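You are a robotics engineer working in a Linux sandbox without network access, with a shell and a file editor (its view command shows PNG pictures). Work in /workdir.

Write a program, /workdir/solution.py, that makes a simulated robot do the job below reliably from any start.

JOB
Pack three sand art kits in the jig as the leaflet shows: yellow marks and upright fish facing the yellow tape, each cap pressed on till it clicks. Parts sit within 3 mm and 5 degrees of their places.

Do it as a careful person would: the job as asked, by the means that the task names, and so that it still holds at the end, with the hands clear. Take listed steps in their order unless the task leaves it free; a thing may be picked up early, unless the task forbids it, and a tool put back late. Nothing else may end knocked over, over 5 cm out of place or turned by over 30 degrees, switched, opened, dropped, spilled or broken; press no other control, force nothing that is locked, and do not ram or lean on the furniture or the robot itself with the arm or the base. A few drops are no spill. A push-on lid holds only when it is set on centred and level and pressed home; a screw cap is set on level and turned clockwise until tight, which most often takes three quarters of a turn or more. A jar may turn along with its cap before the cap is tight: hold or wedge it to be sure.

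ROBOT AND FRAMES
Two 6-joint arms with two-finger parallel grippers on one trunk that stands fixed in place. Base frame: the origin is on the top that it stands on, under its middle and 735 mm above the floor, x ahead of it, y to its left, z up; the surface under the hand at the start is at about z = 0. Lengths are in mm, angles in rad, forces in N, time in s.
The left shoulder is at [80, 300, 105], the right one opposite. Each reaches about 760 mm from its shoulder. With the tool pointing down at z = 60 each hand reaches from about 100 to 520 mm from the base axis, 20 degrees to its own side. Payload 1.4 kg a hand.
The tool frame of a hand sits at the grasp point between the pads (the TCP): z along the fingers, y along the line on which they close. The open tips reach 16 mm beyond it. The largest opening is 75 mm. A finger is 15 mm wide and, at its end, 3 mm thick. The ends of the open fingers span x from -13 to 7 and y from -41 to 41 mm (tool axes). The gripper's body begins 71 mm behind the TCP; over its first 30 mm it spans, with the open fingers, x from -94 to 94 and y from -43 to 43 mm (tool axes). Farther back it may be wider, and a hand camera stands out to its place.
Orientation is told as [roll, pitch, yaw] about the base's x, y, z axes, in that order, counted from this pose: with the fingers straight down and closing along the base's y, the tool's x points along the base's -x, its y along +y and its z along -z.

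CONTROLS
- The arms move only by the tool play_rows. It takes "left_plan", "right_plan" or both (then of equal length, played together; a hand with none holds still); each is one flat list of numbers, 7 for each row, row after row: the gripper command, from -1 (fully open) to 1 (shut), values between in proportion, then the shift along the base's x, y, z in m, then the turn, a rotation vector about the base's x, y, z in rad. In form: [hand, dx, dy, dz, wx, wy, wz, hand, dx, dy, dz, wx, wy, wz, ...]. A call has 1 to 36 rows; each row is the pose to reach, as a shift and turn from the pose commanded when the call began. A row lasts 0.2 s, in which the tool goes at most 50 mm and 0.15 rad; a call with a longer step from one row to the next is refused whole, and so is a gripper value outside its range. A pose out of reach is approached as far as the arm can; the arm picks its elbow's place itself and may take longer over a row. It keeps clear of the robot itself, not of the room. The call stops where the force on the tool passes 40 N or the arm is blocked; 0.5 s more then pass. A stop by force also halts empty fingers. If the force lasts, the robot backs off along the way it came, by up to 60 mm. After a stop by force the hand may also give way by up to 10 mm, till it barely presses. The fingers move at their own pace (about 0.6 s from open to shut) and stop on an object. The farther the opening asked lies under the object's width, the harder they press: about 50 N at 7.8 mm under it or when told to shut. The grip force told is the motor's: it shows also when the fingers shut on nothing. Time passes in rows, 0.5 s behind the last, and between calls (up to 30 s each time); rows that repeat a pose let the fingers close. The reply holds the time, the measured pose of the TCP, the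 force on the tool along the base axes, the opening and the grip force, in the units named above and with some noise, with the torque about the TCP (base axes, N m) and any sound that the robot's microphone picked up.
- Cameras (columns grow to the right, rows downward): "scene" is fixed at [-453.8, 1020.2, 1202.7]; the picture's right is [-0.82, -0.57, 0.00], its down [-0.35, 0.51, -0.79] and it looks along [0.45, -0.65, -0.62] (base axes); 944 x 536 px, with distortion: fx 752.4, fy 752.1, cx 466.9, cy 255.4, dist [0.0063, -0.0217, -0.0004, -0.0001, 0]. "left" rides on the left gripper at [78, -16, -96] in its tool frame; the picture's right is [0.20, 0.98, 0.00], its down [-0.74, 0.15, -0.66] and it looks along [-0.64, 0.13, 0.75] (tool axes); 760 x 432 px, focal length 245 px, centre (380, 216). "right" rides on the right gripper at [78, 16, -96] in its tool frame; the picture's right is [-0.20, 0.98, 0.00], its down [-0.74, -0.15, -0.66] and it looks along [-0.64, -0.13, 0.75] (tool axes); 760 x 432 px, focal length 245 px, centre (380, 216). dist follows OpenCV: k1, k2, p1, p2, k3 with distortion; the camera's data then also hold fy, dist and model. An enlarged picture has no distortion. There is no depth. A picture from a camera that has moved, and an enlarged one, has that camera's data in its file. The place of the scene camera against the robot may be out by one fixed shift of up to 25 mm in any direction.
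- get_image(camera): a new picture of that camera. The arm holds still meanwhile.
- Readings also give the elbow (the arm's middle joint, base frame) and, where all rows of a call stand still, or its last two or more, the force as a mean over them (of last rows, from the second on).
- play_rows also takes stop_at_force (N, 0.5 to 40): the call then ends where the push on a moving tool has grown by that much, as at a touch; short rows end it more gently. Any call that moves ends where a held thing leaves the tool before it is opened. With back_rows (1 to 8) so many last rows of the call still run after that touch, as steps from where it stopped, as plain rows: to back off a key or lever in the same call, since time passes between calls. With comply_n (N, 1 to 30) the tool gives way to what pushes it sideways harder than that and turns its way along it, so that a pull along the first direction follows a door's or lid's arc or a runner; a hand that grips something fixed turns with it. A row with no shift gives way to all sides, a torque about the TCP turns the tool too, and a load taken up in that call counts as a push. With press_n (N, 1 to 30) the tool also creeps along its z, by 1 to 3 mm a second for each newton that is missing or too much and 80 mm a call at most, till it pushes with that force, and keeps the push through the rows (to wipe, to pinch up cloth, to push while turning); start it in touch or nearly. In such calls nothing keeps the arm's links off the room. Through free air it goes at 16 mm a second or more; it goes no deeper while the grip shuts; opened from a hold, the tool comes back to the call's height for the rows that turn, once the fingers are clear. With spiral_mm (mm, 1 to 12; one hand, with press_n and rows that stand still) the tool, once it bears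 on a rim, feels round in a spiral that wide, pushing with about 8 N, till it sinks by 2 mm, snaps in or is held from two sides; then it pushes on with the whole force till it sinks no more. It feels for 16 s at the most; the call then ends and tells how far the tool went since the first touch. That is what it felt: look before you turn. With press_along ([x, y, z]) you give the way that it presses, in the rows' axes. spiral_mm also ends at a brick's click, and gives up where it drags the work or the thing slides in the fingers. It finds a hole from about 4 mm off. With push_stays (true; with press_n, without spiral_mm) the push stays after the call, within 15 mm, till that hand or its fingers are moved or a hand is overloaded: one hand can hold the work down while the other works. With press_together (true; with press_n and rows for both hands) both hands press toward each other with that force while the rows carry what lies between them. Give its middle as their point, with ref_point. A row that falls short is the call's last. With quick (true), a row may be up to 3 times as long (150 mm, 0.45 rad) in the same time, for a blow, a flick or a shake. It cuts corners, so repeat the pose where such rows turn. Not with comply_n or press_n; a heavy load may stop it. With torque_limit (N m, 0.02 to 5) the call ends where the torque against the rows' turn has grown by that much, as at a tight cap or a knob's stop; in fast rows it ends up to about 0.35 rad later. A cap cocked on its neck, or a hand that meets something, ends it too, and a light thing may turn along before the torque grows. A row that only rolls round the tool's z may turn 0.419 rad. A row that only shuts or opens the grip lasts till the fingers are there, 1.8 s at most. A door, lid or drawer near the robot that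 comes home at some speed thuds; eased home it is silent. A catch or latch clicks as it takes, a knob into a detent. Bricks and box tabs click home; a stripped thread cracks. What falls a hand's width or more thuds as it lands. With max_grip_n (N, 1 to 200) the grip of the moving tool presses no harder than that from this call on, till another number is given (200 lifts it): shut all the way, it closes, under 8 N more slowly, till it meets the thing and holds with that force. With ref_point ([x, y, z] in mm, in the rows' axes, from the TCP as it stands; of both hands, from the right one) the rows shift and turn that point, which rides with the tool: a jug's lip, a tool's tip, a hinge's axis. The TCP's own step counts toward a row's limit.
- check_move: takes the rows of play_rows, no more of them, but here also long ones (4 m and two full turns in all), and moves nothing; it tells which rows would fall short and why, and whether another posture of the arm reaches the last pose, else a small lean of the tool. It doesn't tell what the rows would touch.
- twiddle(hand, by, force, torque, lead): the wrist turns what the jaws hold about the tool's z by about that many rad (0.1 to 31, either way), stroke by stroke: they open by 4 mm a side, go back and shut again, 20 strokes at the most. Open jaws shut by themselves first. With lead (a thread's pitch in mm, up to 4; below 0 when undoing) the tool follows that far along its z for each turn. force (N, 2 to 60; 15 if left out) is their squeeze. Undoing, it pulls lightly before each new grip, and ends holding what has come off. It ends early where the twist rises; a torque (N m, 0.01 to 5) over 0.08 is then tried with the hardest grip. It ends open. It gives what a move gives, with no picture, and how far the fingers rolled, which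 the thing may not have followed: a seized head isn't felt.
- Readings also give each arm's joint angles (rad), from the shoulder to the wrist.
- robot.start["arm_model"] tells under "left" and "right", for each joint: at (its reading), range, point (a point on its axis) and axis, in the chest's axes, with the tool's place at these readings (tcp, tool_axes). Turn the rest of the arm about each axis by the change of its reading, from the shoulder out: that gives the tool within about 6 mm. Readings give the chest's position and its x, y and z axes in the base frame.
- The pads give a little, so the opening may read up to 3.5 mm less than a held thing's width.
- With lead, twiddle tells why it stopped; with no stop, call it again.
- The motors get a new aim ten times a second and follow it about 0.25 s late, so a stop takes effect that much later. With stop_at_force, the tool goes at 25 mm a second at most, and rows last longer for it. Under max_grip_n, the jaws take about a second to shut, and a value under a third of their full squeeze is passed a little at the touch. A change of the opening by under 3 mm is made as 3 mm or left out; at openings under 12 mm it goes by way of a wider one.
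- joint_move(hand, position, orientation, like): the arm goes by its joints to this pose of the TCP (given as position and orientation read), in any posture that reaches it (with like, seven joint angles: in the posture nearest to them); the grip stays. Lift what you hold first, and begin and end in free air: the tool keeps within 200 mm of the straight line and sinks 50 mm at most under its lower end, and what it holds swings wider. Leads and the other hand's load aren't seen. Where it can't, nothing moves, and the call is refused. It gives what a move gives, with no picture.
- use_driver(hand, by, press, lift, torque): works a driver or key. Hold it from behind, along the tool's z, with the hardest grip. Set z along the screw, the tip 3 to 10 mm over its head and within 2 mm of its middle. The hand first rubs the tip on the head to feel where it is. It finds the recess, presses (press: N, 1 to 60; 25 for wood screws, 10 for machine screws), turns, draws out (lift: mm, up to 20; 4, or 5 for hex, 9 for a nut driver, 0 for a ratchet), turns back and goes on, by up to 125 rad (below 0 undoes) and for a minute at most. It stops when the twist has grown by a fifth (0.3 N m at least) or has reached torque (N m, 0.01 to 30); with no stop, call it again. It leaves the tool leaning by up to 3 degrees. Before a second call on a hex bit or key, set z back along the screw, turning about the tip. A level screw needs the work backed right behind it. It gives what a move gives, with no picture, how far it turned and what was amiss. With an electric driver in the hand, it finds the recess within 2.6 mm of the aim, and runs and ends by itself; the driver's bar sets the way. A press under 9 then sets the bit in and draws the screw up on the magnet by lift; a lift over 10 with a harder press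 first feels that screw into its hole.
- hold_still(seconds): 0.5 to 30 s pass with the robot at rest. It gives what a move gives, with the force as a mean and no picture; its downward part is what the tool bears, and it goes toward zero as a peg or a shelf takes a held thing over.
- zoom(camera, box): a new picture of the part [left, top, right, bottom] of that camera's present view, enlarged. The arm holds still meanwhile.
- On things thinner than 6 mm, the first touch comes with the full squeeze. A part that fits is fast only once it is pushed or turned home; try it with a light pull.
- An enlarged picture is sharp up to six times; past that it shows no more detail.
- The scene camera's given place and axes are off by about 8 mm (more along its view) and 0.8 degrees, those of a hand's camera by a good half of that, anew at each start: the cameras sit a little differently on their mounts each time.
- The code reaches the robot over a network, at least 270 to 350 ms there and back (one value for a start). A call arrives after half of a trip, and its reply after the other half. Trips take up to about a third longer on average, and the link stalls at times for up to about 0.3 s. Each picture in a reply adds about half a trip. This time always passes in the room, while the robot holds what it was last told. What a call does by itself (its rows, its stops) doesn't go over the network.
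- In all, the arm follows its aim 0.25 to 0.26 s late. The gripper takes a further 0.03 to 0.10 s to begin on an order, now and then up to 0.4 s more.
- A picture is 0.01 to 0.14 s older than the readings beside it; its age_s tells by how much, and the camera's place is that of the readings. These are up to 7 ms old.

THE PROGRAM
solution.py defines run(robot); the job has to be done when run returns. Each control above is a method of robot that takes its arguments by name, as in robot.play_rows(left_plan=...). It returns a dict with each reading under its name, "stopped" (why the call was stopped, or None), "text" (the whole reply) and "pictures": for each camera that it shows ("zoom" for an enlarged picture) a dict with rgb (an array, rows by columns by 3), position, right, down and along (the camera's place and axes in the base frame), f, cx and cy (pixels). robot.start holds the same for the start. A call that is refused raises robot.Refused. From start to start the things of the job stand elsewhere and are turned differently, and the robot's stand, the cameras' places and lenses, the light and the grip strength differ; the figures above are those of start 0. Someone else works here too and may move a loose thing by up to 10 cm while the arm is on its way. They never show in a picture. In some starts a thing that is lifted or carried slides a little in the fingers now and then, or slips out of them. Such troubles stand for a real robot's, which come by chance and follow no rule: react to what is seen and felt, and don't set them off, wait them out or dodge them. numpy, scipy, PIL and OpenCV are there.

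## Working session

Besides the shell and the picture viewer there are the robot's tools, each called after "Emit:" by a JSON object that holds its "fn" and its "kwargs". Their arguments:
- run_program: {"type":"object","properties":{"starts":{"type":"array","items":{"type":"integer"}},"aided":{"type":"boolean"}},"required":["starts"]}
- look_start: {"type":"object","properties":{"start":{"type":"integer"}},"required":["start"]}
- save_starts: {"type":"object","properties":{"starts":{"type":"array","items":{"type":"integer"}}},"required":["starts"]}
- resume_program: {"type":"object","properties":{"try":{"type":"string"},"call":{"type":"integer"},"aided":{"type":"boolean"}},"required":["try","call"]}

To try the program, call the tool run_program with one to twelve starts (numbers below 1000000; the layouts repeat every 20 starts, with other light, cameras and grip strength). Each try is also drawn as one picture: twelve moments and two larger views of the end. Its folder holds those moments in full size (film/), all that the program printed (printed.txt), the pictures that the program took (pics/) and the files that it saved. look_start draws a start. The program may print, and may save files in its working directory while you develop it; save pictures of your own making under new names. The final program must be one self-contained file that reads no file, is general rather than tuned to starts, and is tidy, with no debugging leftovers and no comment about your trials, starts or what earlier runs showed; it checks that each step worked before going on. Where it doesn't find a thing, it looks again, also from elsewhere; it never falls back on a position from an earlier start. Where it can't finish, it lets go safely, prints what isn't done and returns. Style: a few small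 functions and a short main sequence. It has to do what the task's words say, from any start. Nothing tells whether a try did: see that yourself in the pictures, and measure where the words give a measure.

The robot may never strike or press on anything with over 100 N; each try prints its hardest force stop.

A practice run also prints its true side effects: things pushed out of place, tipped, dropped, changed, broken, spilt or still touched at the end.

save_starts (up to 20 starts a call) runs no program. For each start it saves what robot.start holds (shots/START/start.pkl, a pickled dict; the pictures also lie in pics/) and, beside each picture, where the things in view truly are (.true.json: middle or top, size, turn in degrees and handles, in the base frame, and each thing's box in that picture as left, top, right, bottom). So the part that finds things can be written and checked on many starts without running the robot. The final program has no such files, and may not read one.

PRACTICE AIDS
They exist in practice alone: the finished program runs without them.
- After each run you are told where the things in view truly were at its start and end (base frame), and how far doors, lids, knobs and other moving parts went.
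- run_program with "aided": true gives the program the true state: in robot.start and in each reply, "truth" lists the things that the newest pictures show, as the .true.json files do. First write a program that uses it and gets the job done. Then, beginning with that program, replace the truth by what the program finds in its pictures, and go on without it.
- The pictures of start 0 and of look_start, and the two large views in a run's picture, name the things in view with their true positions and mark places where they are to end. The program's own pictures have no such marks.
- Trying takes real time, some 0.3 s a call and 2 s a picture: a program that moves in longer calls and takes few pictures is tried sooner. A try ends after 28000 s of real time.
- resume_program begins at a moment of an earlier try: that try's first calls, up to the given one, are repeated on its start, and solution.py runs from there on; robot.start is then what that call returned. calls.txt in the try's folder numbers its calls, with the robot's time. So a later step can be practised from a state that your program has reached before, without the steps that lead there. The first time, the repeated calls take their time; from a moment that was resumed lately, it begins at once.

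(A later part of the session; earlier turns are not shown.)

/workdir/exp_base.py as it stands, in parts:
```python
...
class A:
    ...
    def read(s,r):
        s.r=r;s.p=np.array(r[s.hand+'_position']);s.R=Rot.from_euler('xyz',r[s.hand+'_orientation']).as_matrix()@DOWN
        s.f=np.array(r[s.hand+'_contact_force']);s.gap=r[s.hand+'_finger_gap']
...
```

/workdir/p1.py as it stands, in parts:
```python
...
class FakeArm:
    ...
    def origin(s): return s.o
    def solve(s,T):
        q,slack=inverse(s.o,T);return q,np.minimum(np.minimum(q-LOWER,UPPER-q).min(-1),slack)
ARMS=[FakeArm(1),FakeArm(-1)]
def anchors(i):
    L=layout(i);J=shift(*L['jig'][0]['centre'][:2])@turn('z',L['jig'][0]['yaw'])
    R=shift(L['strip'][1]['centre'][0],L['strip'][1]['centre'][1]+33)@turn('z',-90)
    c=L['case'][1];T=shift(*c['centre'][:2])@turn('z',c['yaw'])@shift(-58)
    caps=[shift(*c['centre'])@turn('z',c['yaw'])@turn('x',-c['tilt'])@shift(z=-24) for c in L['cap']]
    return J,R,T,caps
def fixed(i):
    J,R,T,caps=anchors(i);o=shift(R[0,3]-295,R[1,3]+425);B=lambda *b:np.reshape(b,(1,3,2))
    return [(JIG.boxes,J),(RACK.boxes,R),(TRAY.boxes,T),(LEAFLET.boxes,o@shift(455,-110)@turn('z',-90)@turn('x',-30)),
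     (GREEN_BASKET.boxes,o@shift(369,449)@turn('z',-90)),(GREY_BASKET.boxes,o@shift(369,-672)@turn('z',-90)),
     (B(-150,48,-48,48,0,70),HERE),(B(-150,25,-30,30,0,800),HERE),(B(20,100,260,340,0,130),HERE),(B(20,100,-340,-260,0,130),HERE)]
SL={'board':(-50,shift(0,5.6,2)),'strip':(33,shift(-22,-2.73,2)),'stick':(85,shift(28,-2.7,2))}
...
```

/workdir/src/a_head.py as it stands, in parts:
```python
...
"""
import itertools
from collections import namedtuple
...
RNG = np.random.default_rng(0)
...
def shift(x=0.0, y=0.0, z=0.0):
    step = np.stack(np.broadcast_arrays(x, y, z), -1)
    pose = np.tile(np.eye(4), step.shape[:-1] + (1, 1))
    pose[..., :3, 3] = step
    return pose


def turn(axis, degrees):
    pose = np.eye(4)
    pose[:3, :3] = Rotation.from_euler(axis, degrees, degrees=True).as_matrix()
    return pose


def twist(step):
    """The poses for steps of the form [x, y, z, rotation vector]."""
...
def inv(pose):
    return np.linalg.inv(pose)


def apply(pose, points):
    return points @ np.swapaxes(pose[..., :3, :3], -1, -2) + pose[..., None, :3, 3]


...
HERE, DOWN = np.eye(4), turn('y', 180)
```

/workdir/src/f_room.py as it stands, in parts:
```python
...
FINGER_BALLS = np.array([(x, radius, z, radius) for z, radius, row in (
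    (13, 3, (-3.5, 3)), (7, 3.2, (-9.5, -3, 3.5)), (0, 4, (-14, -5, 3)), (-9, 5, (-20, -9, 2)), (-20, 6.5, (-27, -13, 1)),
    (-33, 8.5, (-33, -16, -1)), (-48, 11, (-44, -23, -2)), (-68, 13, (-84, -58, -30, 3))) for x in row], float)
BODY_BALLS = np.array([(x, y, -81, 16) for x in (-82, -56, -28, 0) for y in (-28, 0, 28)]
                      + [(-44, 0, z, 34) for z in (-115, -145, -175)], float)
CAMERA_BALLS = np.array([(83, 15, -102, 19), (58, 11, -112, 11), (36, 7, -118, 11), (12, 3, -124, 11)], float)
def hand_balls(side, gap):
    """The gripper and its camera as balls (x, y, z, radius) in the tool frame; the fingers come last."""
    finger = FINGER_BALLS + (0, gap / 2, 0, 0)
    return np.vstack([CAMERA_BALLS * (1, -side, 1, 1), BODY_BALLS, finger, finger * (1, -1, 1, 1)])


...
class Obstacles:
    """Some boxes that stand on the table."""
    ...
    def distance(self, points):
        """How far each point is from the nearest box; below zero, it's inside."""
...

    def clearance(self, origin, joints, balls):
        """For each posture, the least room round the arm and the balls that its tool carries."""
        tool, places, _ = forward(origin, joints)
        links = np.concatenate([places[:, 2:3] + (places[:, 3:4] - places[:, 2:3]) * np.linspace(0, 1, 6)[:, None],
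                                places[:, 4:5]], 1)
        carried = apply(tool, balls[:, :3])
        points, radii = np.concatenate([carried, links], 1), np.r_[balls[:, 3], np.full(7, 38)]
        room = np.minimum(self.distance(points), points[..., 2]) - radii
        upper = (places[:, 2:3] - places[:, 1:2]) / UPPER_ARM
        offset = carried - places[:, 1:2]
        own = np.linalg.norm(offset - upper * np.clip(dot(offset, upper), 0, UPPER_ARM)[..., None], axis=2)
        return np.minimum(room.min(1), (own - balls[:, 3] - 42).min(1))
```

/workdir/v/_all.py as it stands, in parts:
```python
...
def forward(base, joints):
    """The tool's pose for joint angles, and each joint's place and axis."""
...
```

```bash
cd /workdir; cat > src/g_plan.py <<'E'


# ---------------------------------------------------------------- choosing grasps

Seat = namedtuple('Seat', 'parent local depth')    # a part rests here, and is free once risen by depth
HOVER, ENTRY_TILT, PLAY = 7, 12, 28                # PLAY: the fingers open this much wider than the part
HAND_BOXES = np.reshape([(-12, 7, -1, 1, 6, 16), (-22, 7, -4, 4, -6, 6), (-35, 8, -11, 11, -24, -6),
                         (-52, 8, -20, 20, -48, -24), (-96, 16, -26, 26, -98, -48), (-78, -10, -8, 8, -250, -98),
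                         (-10, 100, -12, 12, -135, -85)], (-1, 3, 2))


class Kind:
    """A kind of part and the grasps that suit it: poses of the tool in the part's frame."""

    def __init__(self, name, shape, force, grasps, turns=(0,)):
        self.name, self.shape, self.force = name, shape, force
        self.turns = np.array([turn('z', angle) for angle in turns])
        pose, width, cost, sees_foot = map(np.array, zip(*grasps))
        part = Obstacles([(shape.boxes, HERE)])
        body = np.vstack([CAMERA_BALLS * (1, 0, 1, 1), BODY_BALLS])
        fits = (part.distance(apply(pose, body[:, :3])) - body[:, 3]).min(1) > 3
        self.pose, self.width, self.cost, self.sees_foot = pose[fits], width[fits], cost[fits], sees_foot[fits]
        finger = FINGER_BALLS[:, :3] * (1, 0, 1)
        self.lowest = (apply(self.pose, finger)[..., 2] - FINGER_BALLS[:, 3]).min(1)
        backs = np.arange(20, 140, 5)
        gaps = part.distance(apply(self.pose[:, None] @ shift(z=-backs), finger)) - FINGER_BALLS[:, 3]
        self.standoff = backs[(gaps.min(2) > 8).argmax(1)]

    def sink(self, depth):
        """For each grasp, how deep it brings the part into a seat before the fingers must let go."""
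        return np.minimum(depth, self.lowest - 6 if depth > 50 else np.full(len(self.pose), np.inf))

    @functools.cached_property
    def shares(self):
        """For each two grasps, from 0 to 1, how freely two hands can hold the part with them at once."""
        balls = np.array([hand_balls(0, width + PLAY) for width in self.width])
        points = np.concatenate([apply(self.pose @ shift(z=-back), balls[..., :3]) for back in (0, 30)], 1)
        room = []
        for pose, width in zip(self.pose, self.width):
            hand = Obstacles([(HAND_BOXES + np.outer((0, 1, 0), (-1, 1)) * ((width + PLAY) / 2 + 3), pose)])
            room.append((hand.distance(points) - np.tile(balls[..., 3], 2)).min(1))
        return np.clip(np.minimum(room, np.transpose(room)) / 10, 0, 1)


def upright_grasps(sides, width, half, xs, heights, best_height, cost=0):
    """Grasps from above on an upright part; for placing it, its foot must be in the camera's view."""
    for side, x, z, lean in itertools.product(sides, xs, heights, (-45, -30, -22, -15, -7, 0, 7, 15, 22, 30, 37, 45, 60)):
        pose = shift(x, 0, z) @ turn('y', -lean) @ DOWN
        foot = apply(inv(pose), np.array([[-half, 0, 0]]))[0]
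        yield (turn('z', side) @ pose, width, cost + abs(lean - 5) / 200 + abs(x) / 250 + abs(z - best_height) / 250,
               3 < np.degrees(np.arctan2(78 - foot[0], foot[2] + 96)) < 30.5)


def other_grasps(axes, width, points, angles, cost=0.1):
    """Grasps that close along the y of these axes, with the fingertips at these points of the part."""
    for side, point, angle in itertools.product((0, 180), points, angles):
        yield shift(*point) @ axes @ turn('y', angle) @ turn('z', side) @ DOWN @ shift(z=-16), width, cost, False


FACES, EDGES, HEIGHTS, BELOW = (0, 180), (90, 270), (44, 52, 60, 72, 86, 100), (135, 180, 225)
CASES = Kind('case', CASE, 25, [*upright_grasps(FACES, 23, 47, (-32, -16, 0, 16, 32), (88,), 88),
                                *other_grasps(HERE, 19, [(0, 0, 30)], BELOW),
                                *other_grasps(HERE, 19, [(17, 0, 40)], (90,)),
                                *other_grasps(HERE, 19, [(-17, 0, 40)], (-90,))])
BOARDS = Kind('board', BOARD, 30, [*upright_grasps(FACES, 2, 42, (-30, 0, 30), HEIGHTS, 72),
                                   *other_grasps(HERE, 2, [(0, 0, 26)], BELOW)])
STRIPS = Kind('strip', STRIP, 20, [*upright_grasps(FACES, 6, 12, (0,), HEIGHTS, 72),
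                                   *upright_grasps(EDGES, 25, 3, (0,), HEIGHTS, 72, 0.15),
                                   *other_grasps(HERE, 6, [(0, 0, 24)], (160, 180, 200))])
STICKS = Kind('stick', STICK, 25, [*upright_grasps((0,), 6, 3, (0,), HEIGHTS[:5], 72),
                                   *other_grasps(HERE, 6, [(0, 0, 24)], (180,))], range(0, 360, 15))
CAPS = Kind('cap', CAP, 20, [*upright_grasps(FACES, 24, 49, (-32, -16, 0, 16, 32), (28,), 28),
                             *other_grasps(turn('x', 90), 32.5, [(x, 7, 16.25) for x in (-37, 37)], range(-30, 31, 15)),
                             *other_grasps(turn('x', 90) @ turn('z', 90), 36, [(0, 6, 42)], (-30, -15, 0), 0.2),
                             *other_grasps(HERE, 24, [(24, 0, 16)], (90, 135)),
                             *other_grasps(HERE, 24, [(-24, 0, 16)], (-90, -135))])


def entry(arm, pose, depth, sink, tilt):
    """The pose of a part that is sunk so far in its seat.  At the mouth it leans toward the arm's
    shoulder, which lets the arm reach higher; deeper in, it stands nearly upright."""
    mouth = pose[..., :3, 3] + UP * depth
    axis = np.cross(mouth - arm.joints.origin(), UP)
    angle = np.radians(tilt) * np.interp(sink, (3, 12, 22, 45), (1, 0.65, 0.3, 0.1))
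    step = np.zeros(np.broadcast_shapes(axis.shape[:-1], np.shape(sink)) + (6,))
    step[..., :3], step[..., 3:] = mouth, axis / np.linalg.norm(axis, axis=-1, keepdims=True) * angle[..., None]
    return twist(step) @ shift(z=-np.asarray(sink)) @ shift(*np.moveaxis(-pose[..., :3, 3], -1, 0)) @ pose


def ease(arm, kind, pose, depth, obstacles, tilt=0):
    """For each grasp, from 0 to 1, how easily the arm takes or leaves a part at this pose with it;
    and how the part is best taken to be turned for that."""
    pose, sink = pose @ kind.turns[:, None], kind.sink(depth)
    low, middle, high = [entry(arm, pose, depth, d, tilt) @ kind.pose for d in (sink, np.minimum(sink, 22), -HOVER)]
    back = shift(z=12) @ low if depth > 50 else low @ shift(z=-kind.standoff)
    joints, margin = arm.solve(np.stack([low, back, high, middle]))
    score = np.minimum(margin.min(0) / 0.12, 1.0) * (sink >= min(depth, 18))
    for width in np.unique(kind.width):
        able = (score > 0) & (kind.width == width)
        if able.any():
            room = obstacles.clearance(arm, joints[:3, able].reshape(-1, 6), hand_balls(arm.side, width + PLAY))
            score[able] = np.minimum(score[able], room.reshape(3, -1).min(0) / 5)
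    return np.maximum(score.max(0), 0), score.argmax(0)


def best_route(kind, taking, leaving):
    """The chain of (arm, grasp) that best leads from taking a part to leaving it, and its worth.
    Both tables tell how easy that is for each arm and grasp; each further link is a hand-over."""
    def price(table):
        return np.where(table > 0.05, 1 - table, np.inf)

    ahead, links = [price(leaving * kind.sees_foot) + kind.cost], []
    for _ in range(3):
        totals = price(taking) + np.array(ahead)
        if totals.min() < 0.5 * len(ahead):
            break
        options = price(kind.shares) + ahead[-1][::-1, None] + 0.5
        links.append(options.argmin(2))
        ahead.append(options.min(2) + kind.cost / 2)
    totals = price(taking) + np.array(ahead)
    count, arm, grasp = np.unravel_index(totals.argmin(), totals.shape)
    route = [(arm, grasp)]
    for link in links[:count][::-1]:
        route.append((1 - route[-1][0], link[route[-1]]))
    return totals.min(), route


def meeting(giver, taker, kind, hold, grasp, obstacles):
    """A pose in free air where one arm can hold a part out and the other can take it."""
    count = 6000
    poses = shift(*RNG.uniform((200, -120, 230), (360, 120, 400), (count, 3)).T)
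    poses[:, :3, :3] = Rotation.random(count, random_state=RNG).as_matrix()
    solved = [arm.solve(np.stack([poses @ pose, poses @ pose @ shift(z=-kind.standoff[grasp] - 30)]))
              for arm, pose in ((giver, hold), (taker, kind.pose[grasp]))]
    score = np.minimum(solved[0][1], solved[1][1]).min(0)
    best = np.argsort(-score)[:40]
    for arm, (joints, _) in zip((giver, taker), solved):
        room = obstacles.clearance(arm, joints[:, best].reshape(-1, 6), hand_balls(arm.side, 60))
        score[best] = np.minimum(score[best], room.reshape(2, -1).min(0) / 120)
    return poses[best[score[best].argmax()]], score[best].max()
E
sed -i 's/^import itertools/import functools\nimport itertools/' src/a_head.py
python3 - <<'E'
s=open('/workdir/src/f_room.py').read()
s=s.replace("def clearance(self, origin, joints, balls)","def clearance(self, arm, joints, balls)").replace("forward(origin, joints)","forward(arm.joints.origin(), joints)")
open('/workdir/src/f_room.py','w').write(s)
E
cat > p3.py <<'E'
from p1 import *
t0=time.time()
for K in(CASES,BOARDS,STRIPS,STICKS,CAPS): print(K.name,len(K.pose),K.sees_foot.sum(),(K.shares>.9).mean(),time.time()-t0)
for i in range(20):
    J,R,T,caps=anchors(i);line=f'{i:2d} '
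    for K in (CASES,BOARDS,STRIPS,CAPS):
        F=fixed(i)+[(CAP.boxes,c) for c in caps if K is not CAPS];tilt=12
        if K is CASES:
            src=[T@shift(58,y,11) for y in ROWS];dst=[J@shift(x,0,10.5) for x in POCKETS];d0,d1=14,29.5;O=F+[(RACK.boxes*0+[[-95,90],[-85,85],[0,130]],R)];tilt=6
        elif K is CAPS:
            src=caps;dst=[J@shift(x,0,104) for x in POCKETS];d0,d1=10,25;O=F+[(CASE.boxes,J@shift(x,0,10.5)) for x in POCKETS];tilt=6
        else:
            src=[R@shift(SL[K.name][0],y,12) for y in ROWS];dst=[J@shift(x,0,10.5)@SL[K.name][1] for x in POCKETS];d0,d1=21.5,106
            O=F+[(CASE.boxes,J@shift(x,0,10.5)) for x in POCKETS]
            if K is BOARDS: O=O+[(STRIP.boxes,R@shift(33,y,12)) for y in ROWS]
            if K is not STICKS: O=O+[(STICK.boxes,R@shift(85,y,12)) for y in ROWS]
            if K is not BOARDS: O=O+[(BOARD.boxes,J@shift(x,5.6,12.5)) for x in POCKETS]
        line+=f'| {K.name} ';done=[]
        while src:
            Qs=[np.array([ease(a,K,p,d0,Obstacles(O+[(K.shape.boxes,q) for q in src+done if q is not p]))[0] for a in ARMS]) for p in src]
            Qd=[np.array([ease(a,K,p,d1,Obstacles(O+[(K.shape.boxes,q) for q in src+done]),tilt)[0] for a in ARMS]) for p in dst]
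            E=[[best_route(K,a,b) for b in Qd] for a in Qs]
            P=np.minimum([[e[0] for e in row] for row in E],9);n=len(src)
            perm=min(itertools.permutations(range(n)),key=lambda p:sum(P[r,p[r]] for r in range(n)))
            r=min(range(n),key=lambda r:P[r,perm[r]]);c,route=E[r][perm[r]]
            m=[meeting(ARMS[a],ARMS[b],K,K.pose[g],K.pose.__len__() and h,Obstacles(O))[1] for (a,g),(b,h) in zip(route,route[1:])]
            line+=''.join('LR'[a] for a,g in route)+f'{c:.1f}'+(f'({min(m):.1f})' if m else '')+' '
            src=src[:r]+src[r+1:];done.append(dst[perm[r]]);dst=dst[:perm[r]]+dst[perm[r]+1:]
    print(line)
E
time python3 p3.py
```

```text
case 138 72 0.11552194917034236 0.13266324996948242
board 288 190 0.05859375 0.6960935592651367
strip 300 214 0.035022222222222225 1.32926607131958
stick 62 42 0.05098855359001041 1.3610827922821045
cap 164 108 0.06558596073765616 1.567093849182129
 0 | case L0.5 RLR1.1(0.3) LRL1.1(0.3) | board R0.0 R0.2 R0.3 | strip R0.0 R0.0 R0.1 | cap L0.1 LRL1.3(0.1) LR0.6(-0.0) 
 1 | case L0.0 L0.0 L0.0 | board L0.1 L0.4 RLR1.1(0.3) | strip L0.2 R0.4 RLR1.1(-0.1) | cap L0.1 LR1.0(0.0) LRL1.3(0.1) 
 2 | case L0.0 L0.1 L0.1 | board R0.1 R0.1 R0.3 | strip R0.1 R0.1 R0.2 | cap L0.1 L0.1 LRL1.8(0.1) 
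 3 | case R0.1 R0.1 L0.2 | board R0.1 R0.1 R0.5 | strip R0.0 R0.1 R0.1 | cap L0.1 LR0.7(0.1) LRL1.2(0.1) 
 4 | case L0.0 L0.1 L0.3 | board R0.1 R0.1 R0.3 | strip R0.0 R0.1 R0.1 | cap L0.1 LR0.7(0.0) LR0.9(-0.1) 
 5 | case L0.0 L0.0 L0.0 | board L0.1 R0.1 L0.6 | strip R0.1 L0.1 L0.7 | cap L0.9 LR1.1(0.3) LRL1.2(0.1) 
 6 | case L0.0 R0.1 R0.4 | board R0.4 R0.5 R0.6 | strip R0.1 R0.3 RLR1.1(0.1) | cap LR0.7(0.7) LR1.1(0.2) LR0.7(0.4) 
 7 | case R0.1 R0.3 LR1.0(0.2) | board R0.4 R0.5 LR1.0(0.5) | strip R0.3 R0.6 RLR1.1(0.2) | cap L0.3 R0.9 LR0.7(0.7) 
 8 | case L0.0 L0.1 L0.4 | board R0.1 R0.2 L0.4 | strip R0.1 R0.1 R0.4 | cap LR0.7(0.1) LRL1.2(0.0) L0.3 
 9 | case L0.0 L0.0 L0.0 | board R0.4 LRL1.1(0.3) LRL1.3(0.3) | strip R0.3 R0.9 LRL1.2(0.1) | cap L0.1 L0.8 LRL1.2(0.0) 
10 | case L0.0 R0.1 L0.1 | board R0.3 L0.4 R0.4 | strip R0.1 R0.2 RLR1.1(0.3) | cap L0.1 L0.1 R1.2 
11 | case L0.1 L0.2 L0.7 | board R0.1 R0.1 R0.3 | strip R0.0 R0.0 R0.1 | cap L0.7 LR0.7(-0.2) L0.8 
12 | case L0.0 L0.0 R0.1 | board R0.3 R0.6 LR1.0(0.5) | strip R0.1 R0.9 RLR1.1(0.2) | cap L0.1 LR0.7(0.1) L0.7 
13 | case L0.1 R0.1 R0.3 | board R0.1 R0.5 R0.8 | strip R0.1 R0.3 RLR1.1(0.2) | cap LR0.7(0.1) LRL1.3(0.1) L0.5 
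14 | case L0.0 L0.0 L0.1 | board R0.1 R0.4 LRL1.1(0.2) | strip R0.2 R0.5 LRL1.2(0.2) | cap L0.1 LR0.8(0.8) LR1.1(0.3) 
15 | case RLR1.1(0.4) RLR1.1(0.3) RLR1.1(0.4) | board R0.1 R0.2 R0.3 | strip R0.0 R0.0 R0.1 | cap LR0.6(-0.0) RLR1.3(0.4) LR0.7(-0.3) 
16 | case L0.1 L0.1 L0.4 | board R0.1 R0.1 R0.3 | strip R0.0 R0.0 R0.1 | cap LR0.7(0.0) LR0.7(0.1) LR0.7(-0.3) 
17 | case L0.0 L0.1 L0.1 | board R0.1 R0.2 R0.3 | strip R0.0 R0.1 R1.1 | cap L0.1 L0.3 LR0.7(0.1) 
18 | case L0.1 L0.5 RLR1.1(0.4) | board R0.0 R0.2 R0.3 | strip R0.0 R0.0 R0.1 | cap LR0.8(0.0) LR0.8(0.1) RLR1.2(0.1) 
19 | case L0.1 R0.1 R0.2 | board R0.2 R0.2 LR1.0(0.5) | strip R0.1 R0.3 RLR1.1(0.2) | cap L0.1 L0.2 LR0.7(0.2) 
real	0m16.267s
user	0m16.239s
sys	0m0.095s
```

```bash
cd /workdir && ls && wc -l src/* && cat src/a_head.py src/b_shapes.py src/c_vision.py
```

```text
an1.py
dev.py
dry.py
exp2.py
exp3.py
exp_base.py
g1.py
g2.py
g3.py
g4.py
g5.py
g6.py
g7.py
g8.py
g9.py
h1.py
h2.py
h3.py
h4.py
kin.py
p1.py
p2.py
p3.py
pics
runs
sheet.py
shots
solution.py
src
start0
v
   64 src/a_head.py
  108 src/b_shapes.py
  170 src/c_vision.py
   47 src/d_kinematics.py
   86 src/e_belief.py
   56 src/f_room.py
  140 src/g_plan.py
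  671 total
"""Packs three sand art kits in the jig, in the order of the leaflet.

Lengths are in mm.  A pose is a 4x4 matrix.  A part's own frame stands in the middle of its foot:
x to the right as seen from its front, y to its back, z up.
"""
import functools
import itertools
from collections import namedtuple

import cv2
import numpy as np
from scipy.spatial.transform import Rotation

RNG = np.random.default_rng(0)


# ---------------------------------------------------------------- poses

def shift(x=0.0, y=0.0, z=0.0):
    step = np.stack(np.broadcast_arrays(x, y, z), -1)
    pose = np.tile(np.eye(4), step.shape[:-1] + (1, 1))
    pose[..., :3, 3] = step
    return pose


def turn(axis, degrees):
    pose = np.eye(4)
    pose[:3, :3] = Rotation.from_euler(axis, degrees, degrees=True).as_matrix()
    return pose


def twist(step):
    """The poses for steps of the form [x, y, z, rotation vector]."""
    step = np.asarray(step, float)
    pose = np.zeros(step.shape[:-1] + (4, 4))
    pose[..., :3, :3] = Rotation.from_rotvec(step[..., 3:].reshape(-1, 3)).as_matrix().reshape(step.shape[:-1] + (3, 3))
    pose[..., :3, 3], pose[..., 3, 3] = step[..., :3], 1
    return pose


def untwist(pose):
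    return np.concatenate([pose[..., :3, 3], Rotation.from_matrix(pose[..., :3, :3]).as_rotvec()], -1)


def inv(pose):
    return np.linalg.inv(pose)


def apply(pose, points):
    return points @ np.swapaxes(pose[..., :3, :3], -1, -2) + pose[..., None, :3, 3]


def yaw_of(pose):
    return np.degrees(np.arctan2(pose[1, 0], pose[0, 0]))


def spread(frame, mm=1.0, degrees=np.degrees(1)):
    """Six columns: steps of these sizes along and about the axes of a frame."""
    axes, origin = frame[:3, :3], frame[:3, 3]
    steps = np.block([[axes, np.cross(origin, axes.T).T], [np.zeros((3, 3)), axes]])
    return steps * np.r_[np.ones(3) * mm, np.ones(3) * np.radians(degrees)]


HERE, DOWN = np.eye(4), turn('y', 180)


# ---------------------------------------------------------------- shapes

COLOURS = dict(table=(165, 178, 170), brown=(190, 130, 78), pit=(95, 58, 32), tape=(250, 245, 95),
               wood=(215, 178, 120), bar=(165, 115, 72), white=(228, 224, 218), hole=(125, 120, 112),
               red=(205, 45, 50), label=(225, 210, 65), fish=(235, 235, 75), card=(205, 200, 185),
               stick=(245, 205, 125), blister=(190, 190, 185), black=(45, 45, 45),
               paper=(250, 240, 225), green=(85, 175, 105), grey=(205, 198, 185))
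OPPONENT = np.array([[0.25, 0.25, 0.25], [1, -1, 0], [0.4, 0.4, -0.8]], np.float32).T


class Shape:
    """A thing's faces, each a quadrilateral with a paint, marks along their edges, and the boxes
    (x0, x1, y0, y1, z0, z1) that it fills."""

    def __init__(self, faces, boxes=None):
        self.quads = np.array([quad for quad, _ in faces], float)
        self.paint = np.array([paint for _, paint in faces])
        self.bounds = np.c_[self.quads.min((0, 1)), self.quads.max((0, 1))]
        self.boxes = np.reshape(boxes or self.bounds, (-1, 3, 2))
        ends = {tuple(sorted([tuple(a), tuple(b)])) for quad in self.quads.round(3)
                for a, b in zip(quad, np.roll(quad, 1, 0)) if (a != b).any()}
        marks, steps = [], []
        for a, b in np.array(sorted(ends)):
            count = int(np.linalg.norm(b - a) / 0.6) + 1
            marks.append(a + np.outer(np.arange(count) + 0.5, b - a) / count)
            steps.append(np.tile((b - a) / count, (count, 1)))
        self.marks, self.steps = np.concatenate(marks), np.concatenate(steps)


def ring(x0, x1, y0, y1, z):
    return np.array([[x0, y0, z], [x1, y0, z], [x1, y1, z], [x0, y1, z]], float)


def loft(low, high, paints):
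    """The faces between two rings; of a box, these are its front, right, back and left."""
    paints = itertools.cycle(paints.split())
    return [([low[i - 1], low[i], high[i], high[i - 1]], next(paints)) for i in np.roll(range(len(low)), -1)]


def block(x0, x1, y0, y1, z0, z1, paint, sides=None):
    low, high = ring(x0, x1, y0, y1, z0), ring(x0, x1, y0, y1, z1)
    return loft(low, high, sides or paint) + [(high, paint), (low[::-1], paint)]


def hollow(x, y, length, width, top, depth, bevel, paint, inside):
    """An opening in a top face, with a bevelled mouth."""
    mouth, neck, floor = [ring(x - length / 2 - b, x + length / 2 + b, y - width / 2 - b, y + width / 2 + b, z)
                          for b, z in ((bevel, top), (0, top - bevel), (0, top - depth))]
    return ([(mouth, 'opening'), (floor, inside)] + loft(floor[::-1], neck[::-1], inside)
            + (loft(neck[::-1], mouth[::-1], paint) if bevel else []))


def sticker(x0, x1, y, z0, z1, paint):
    """A patch on a front face."""
    return [([[x0, y, z0], [x1, y, z0], [x1, y, z1], [x0, y, z1]], paint)]


def rod(radius, length, paint):
    angles = np.arange(12) * np.pi / 6
    low = np.c_[radius * np.cos(angles), radius * np.sin(angles), np.zeros(12)]
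    high = low + (0, 0, length)
    fans = [[0, i, i + 1, i + 2] for i in range(1, 11, 2)]
    return loft(low, high, paint) + [(high[fan], paint) for fan in fans] + [(low[fan[::-1]], paint) for fan in fans]


def placed(faces, pose):
    return [(apply(pose, np.array(quad, float)), paint) for quad, paint in faces]


ROWS = (-80, 0, 80)
POCKETS = (-110, 0, 110)
JIG = Shape(block(-167.5, 167.5, -40, 40, 0, 40, 'brown') + sticker(-65.4, 65.4, -40.05, 9.8, 30.6, 'label')
            + [(ring(-160.4, 160.4, -37.15, -24.95, 40.05), 'tape')]
            + [face for x in POCKETS for face in hollow(x, 0, 95.1, 19.95, 40, 29.5, 2.25, 'brown', 'pit')])
RACK = Shape(block(-105, 105, -115, 115, 0, 8.5, 'wood')
             + [face for y in ROWS for face in block(-100, 100, y - 11, y + 11, 8.5, 33.5, 'bar')
                + hollow(-50, y, 88.9, 4.8, 33.5, 21, 0, 'bar', 'pit') + hollow(33, y, 28.9, 8.5, 33.5, 21, 0, 'bar', 'pit')],
             [(-105, 105, -115, 115, 0, 8.5)] + [(-100, 100, y - 11, y + 11, 0, 33.5) for y in ROWS])
TRAY = Shape(block(-114.5, 114.5, -114.5, 114.5, 0, 9, 'wood')
             + [face for y in ROWS for face in block(4, 112, y - 17, y + 17, 9, 25, 'bar')
                + hollow(58, y, 97, 22.4, 25, 14, 0, 'bar', 'pit')],
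             [(-114.5, 114.5, -114.5, 114.5, 0, 9)] + [(4, 112, y - 17, y + 17, 0, 25) for y in ROWS])
CASE = Shape(block(-47, 47, -9.5, 9.5, 0, 89.1, 'white', 'clear white')
             + block(-49, 49, -11.35, 11.35, 89.1, 93.6, 'white') + sticker(-30, 30, -11.4, 89.4, 93.3, 'tape')
             + block(-47, 47, -9.6, 9.6, 93.6, 108, 'white') + hollow(0, 5.6, 87.6, 3.8, 108, 14, 0.7, 'white', 'hole')
             + hollow(-22, -2.73, 28.7, 9.3, 108, 14, 0.7, 'white', 'hole')
             + hollow(28.05, -2.71, 8.3, 9.3, 108, 14, 0.7, 'white', 'hole'))
BOARD = Shape(block(-42.5, 42.5, -1, 1, 0, 117, 'white', 'fish white card white'))
STRIP = Shape(block(-12.5, 12.5, -3, 3, 0, 110, 'blister', 'blister blister card blister'))
STICK = Shape(rod(3, 112, 'stick'))
CAP = Shape(block(-49.5, 49.5, -12, 12, 0, 32.5, 'red') + block(-18, 18, -1.3, 1.3, 32.5, 47.5, 'red')
            + sticker(-35.1, 35.1, -12.1, 4.1, 25.6, 'label'),
            [(-49.5, 49.5, -12, 12, 0, 32.5), (-18, 18, -1.3, 1.3, 0, 47.5)])
LEAFLET = Shape(block(-211, 211, 0, 3, 0, 302, 'paper'), [(-211, 211, 0, 150, 0, 302)])
GREEN_BASKET = Shape(block(-89, 89, -148, 148, 0, 62, 'green'), [(-90, 90, -150, 150, 0, 75)])
GREY_BASKET = Shape(block(-111, 111, -147, 147, 0, 68, 'grey'), [(-112, 112, -150, 150, 0, 90)])


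def fingers(gap):
    """The gripper in its tool frame, as the hand's camera sees it."""
    rings = [np.array([[far, 0, z], [near, 0, z], [near, thick, z], [far, min(thick, 4), z]]) for z, near, far, thick
             in ((-63, 7.5, -75, 25), (-45, 7.5, -48.9, 20.05), (-10.6, 7.15, -26.2, 6.33), (16, 6.05, -6.25, 2.66))]
    faces = placed(loft(*rings[:2], 'clear') + loft(*rings[1:3], 'black') + loft(*rings[2:], 'black')
                   + [(rings[3], 'black')], shift(y=gap / 2))
    return Shape(faces + [(quad[::-1] * (1, -1, 1), paint) for quad, paint in faces]
                 + block(-94, 15, -43, 43, -100, -63, 'clear'))


# ---------------------------------------------------------------- seeing

class View:
    """A picture and the pose of its camera."""

    def __init__(self, picture):
        self.pose = np.eye(4)
        axes = np.stack([picture['right'], picture['down'], picture['along']], 1)
        self.pose[:3, :3], self.pose[:3, 3] = Rotation.from_matrix(axes).as_matrix(), picture['position']
        self.f, self.centre = picture['f'], np.array([picture['cx'], picture['cy']]) - 0.5
        self.rgb = picture['rgb'].astype(np.float32)
        self.size = np.array(self.rgb.shape[1::-1])
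        self.blurs = {}

    def pixels(self, points):
        """Where points, given in the camera's frame, lie in the picture."""
        return points[..., :2] / np.maximum(points[..., 2:], 1.0) * self.f + self.centre

    def rays(self, pixels):
        return np.c_[(pixels - self.centre) / self.f, np.ones(len(pixels))]

    def sample(self, pixels, blur, log=False):
        if (blur, log) not in self.blurs:
            soft = cv2.GaussianBlur(self.rgb, (0, 0), blur)
            self.blurs[blur, log] = tone(soft) if log else soft
        return cv2.remap(self.blurs[blur, log], pixels.astype(np.float32), None, cv2.INTER_LINEAR,
                         borderMode=cv2.BORDER_REPLICATE)


def tone(rgb):
    """Brightness and two hues, whose differences depend on neither exposure nor colour cast."""
    return np.log(rgb + np.float32(12)) @ OPPONENT


class Backdrop:
    """What a camera should see: casts rays at the faces of some things that stand on the table."""

    def __init__(self, things, camera):
        quads = np.concatenate([apply(inv(camera) @ pose, shape.quads) for shape, pose in things])
        paint = np.concatenate([shape.paint for shape, _ in things])
        normal = np.cross(quads[:, 2] - quads[:, 0], quads[:, 3] - quads[:, 1])
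        normal /= np.linalg.norm(normal, axis=1, keepdims=True)
        offset = np.einsum('ij,ij->i', normal, quads[:, 0])
        seen = (offset < 0) & (quads[..., 2].max(1) > 0)
        self.sides = np.cross(np.roll(quads, -1, 1), quads)[seen].transpose(1, 2, 0).astype(np.float32)
        self.normal, self.offset = normal[seen].astype(np.float32), offset[seen].astype(np.float32)
        self.opening = paint[seen] == 'opening'
        light = np.where(paint[seen] == 'black', 1, 0.68 + 0.32 * normal[seen] @ camera[2, :3])
        colours = np.array([COLOURS.get(name, (np.nan,) * 3) for name in paint[seen]]).reshape(-1, 3)
        self.tones = tone(np.vstack([colours * light[:, None], COLOURS['table']]))

    def cast(self, rays):
        """The depth and the tone that each ray meets; the tone is NaN where it can't be foretold."""
        rays = rays.astype(np.float32)
        within = np.all([rays @ side >= 0 for side in self.sides], 0)
        depth = np.where(within, self.offset / np.minimum(rays @ self.normal.T, -1e-9), np.inf)
        for column in np.flatnonzero(self.opening):
            rows = np.flatnonzero(within[:, column])
            depth[rows] = np.where(abs(depth[rows] - depth[rows, column, None]) < 0.01, np.inf, depth[rows])
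        depth = np.c_[depth, np.full(len(rays), 1e9)]
        return depth.min(1), self.tones[depth.argmin(1)]


def outline(view, shape, pose, others, reach, count):
    """Points on a thing's visible edges: their places in its frame, the normals in the picture and
    the change of tone between `reach` pixels to either side."""
    local = inv(view.pose) @ pose
    points = apply(local, shape.marks)
    pixels = view.pixels(points)
    step = view.pixels(points + shape.steps @ local[:3, :3].T) - pixels
    length = np.linalg.norm(step, axis=1) + 1e-9
    length *= (points[:, 2] > 15) & np.all((pixels > 3) & (pixels < view.size - 4), 1)
    pitch = max(3.0, length.sum() / (8 * count))
    chosen = np.flatnonzero(np.diff(np.floor(np.cumsum(length) / pitch), prepend=0))
    backdrop = Backdrop([(shape, pose)] + others, view.pose)
    chosen = chosen[backdrop.cast(view.rays(pixels[chosen]))[0] > points[chosen, 2] - 0.3]
    normal = step[chosen, ::-1] * (-1, 1) / length[chosen, None]
    ahead, behind, *wide = [backdrop.cast(view.rays(pixels[chosen] + normal * r))[1]
                            for r in (reach, -reach, reach + 3, -reach - 3)]
    change = ahead - behind
    useful = np.flatnonzero((np.linalg.norm(change, axis=1) > 0.04) & np.isfinite(sum(wide)[:, 0]))
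    useful = useful[np.unique(np.linspace(0, len(useful) - 1, min(count, len(useful))).astype(int))]
    return shape.marks[chosen[useful]], normal[useful], change[useful].astype(np.float32)


def agreement(view, poses, edges, reach):
    """For each pose, from -1 to 1, how well the picture shows the outline there."""
    marks, normal, change = edges
    if len(marks) < 8:
        return np.zeros(len(poses))
    local = (inv(view.pose) @ poses).astype(np.float32)
    pixels = view.pixels(apply(local, marks.astype(np.float32))).astype(np.float32)
    side = (normal * reach).astype(np.float32)
    seen = view.sample(pixels + side, reach / 2, True) - view.sample(pixels - side, reach / 2, True)
    size = (change ** 2).sum(1)
    match = 2 * np.einsum('pnc,nc->pn', seen, change) / (np.einsum('pnc,pnc->pn', seen, seen) + size + 0.002)
    weight = np.minimum(np.sqrt(size), 0.4)
    return match @ weight / weight.sum()


def search(view, shape, guess, others, doubt, tries=3000):
    """Narrows a cloud of poses round a guess down to the one that fits the picture best."""
    marks = outline(view, shape, guess, others, 2, 60)[0]
    if len(marks) < 8:
        return guess
    cloud = RNG.normal(size=(tries, doubt.shape[1]))
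    moved = view.pixels(apply(inv(view.pose) @ guess @ twist(cloud[:200] @ doubt.T), marks))
    width = np.median(np.linalg.norm(moved - np.median(moved, 0), axis=2))
    extent = np.ptp(np.median(moved, 0), axis=0).max()
    reach, best = 2.0 ** np.clip(np.round(np.log2(min(width / 3, extent / 16) + 1e-6)), 1, 4), guess
    while reach >= 2:
        edges = outline(view, shape, best, others, reach, 130)
        for _ in range(3):
            poses = guess @ twist(cloud @ doubt.T)
            score = agreement(view, poses, edges, reach) - 0.003 * (cloud ** 2).sum(1)
            order = np.argsort(-score)[:40]
            best, elite = poses[order[0]], cloud[order]
            pick = RNG.integers(40, size=(3, 700))
            cloud = np.vstack([elite, elite[pick[0]] + RNG.uniform(0, 0.7, (700, 1)) * (elite[pick[1]] - elite[pick[2]])
                               + RNG.normal(size=(700, cloud.shape[1])) * 0.25 * reach / max(width, reach)])
        reach /= 2
    return best


def edge_offsets(view, pose, edges):
    """For each outline point: how it moves across the edge with the pose, and the places and
    strengths of the like edges that the picture shows near it."""
    marks, normal, change = edges
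    local = inv(view.pose) @ pose
    pixels = view.pixels(apply(local, marks))
    moved = view.pixels(apply(local @ twist(np.diag([1e-2] * 3 + [1e-4] * 3)), marks)) - pixels
    slope = np.einsum('knc,nc->nk', moved, normal) / ([1e-2] * 3 + [1e-4] * 3)
    across = np.arange(-7, 7.1, 0.5)
    line = pixels[:, None] + across[:, None] * normal[:, None]
    profile = sum(view.sample(line + k * normal[:, None, ::-1] * (-1, 1), 0.8) for k in (-2, 0, 2)) / 3
    rise = np.gradient(profile, 0.5, axis=1) / (profile.mean(1, keepdims=True) + 12) @ OPPONENT
    size = np.linalg.norm(change, axis=1, keepdims=True)
    rise = np.einsum('nsc,nc->ns', rise, change / size)
    before, here, after = rise[:, :-2], rise[:, 1:-1], rise[:, 2:]
    peak = (here > before) & (here >= after) & (here > 0.004)
    place = across[1:-1] + 0.25 * (after - before) / np.maximum(2 * here - before - after, 1e-6)
    return slope, np.where(peak, place, 99), np.where(peak, here ** 2 / (here ** 2 + 0.02 ** 2 + (0.1 * size) ** 2), 0)


def refine(views, shape, guess, start, others, doubt):
    """Fits a thing's edges to a fraction of a pixel, weighed against the guess and its doubt."""
    prior = inv(doubt @ doubt.T + np.diag([1e-6] * 3 + [1e-10] * 3))
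    pose = start
    for widths in ((2.5, 2, 1.5, 1.2), (1.5, 1.2, 1, 0.8, 0.8)):
        found = [(view, outline(view, shape, pose, others, 1, 500)) for view in views]
        found = [edge_offsets(view, pose, edges) for view, edges in found if len(edges[0])]
        if not found:
            break
        slope, place, strength = map(np.concatenate, zip(*found))
        away, step = untwist(inv(guess) @ pose), np.zeros(6)
        for width in np.repeat(widths, 2):
            weight = strength * np.exp(-0.5 * ((place - (slope @ step)[:, None]) / width) ** 2)
            total = weight.sum(1) + 1e-9
            aim, trust = (weight * place).sum(1) / total, total / (total + 0.15) / 1.5 ** 2
            step = np.linalg.solve(slope.T * trust @ slope + prior, slope.T @ (trust * aim) - prior @ away)
        pose = pose @ twist(step)
    return pose


def fit(views, shape, guess, others, doubt):
    """A thing's pose in some pictures from one place, and how well they bear it out."""
    pose = refine(views, shape, guess, search(views[0], shape, guess, others, doubt), others, doubt)
    return pose, agreement(views[0], pose[None], outline(views[0], shape, pose, others, 2, 300), 2)[0]
```

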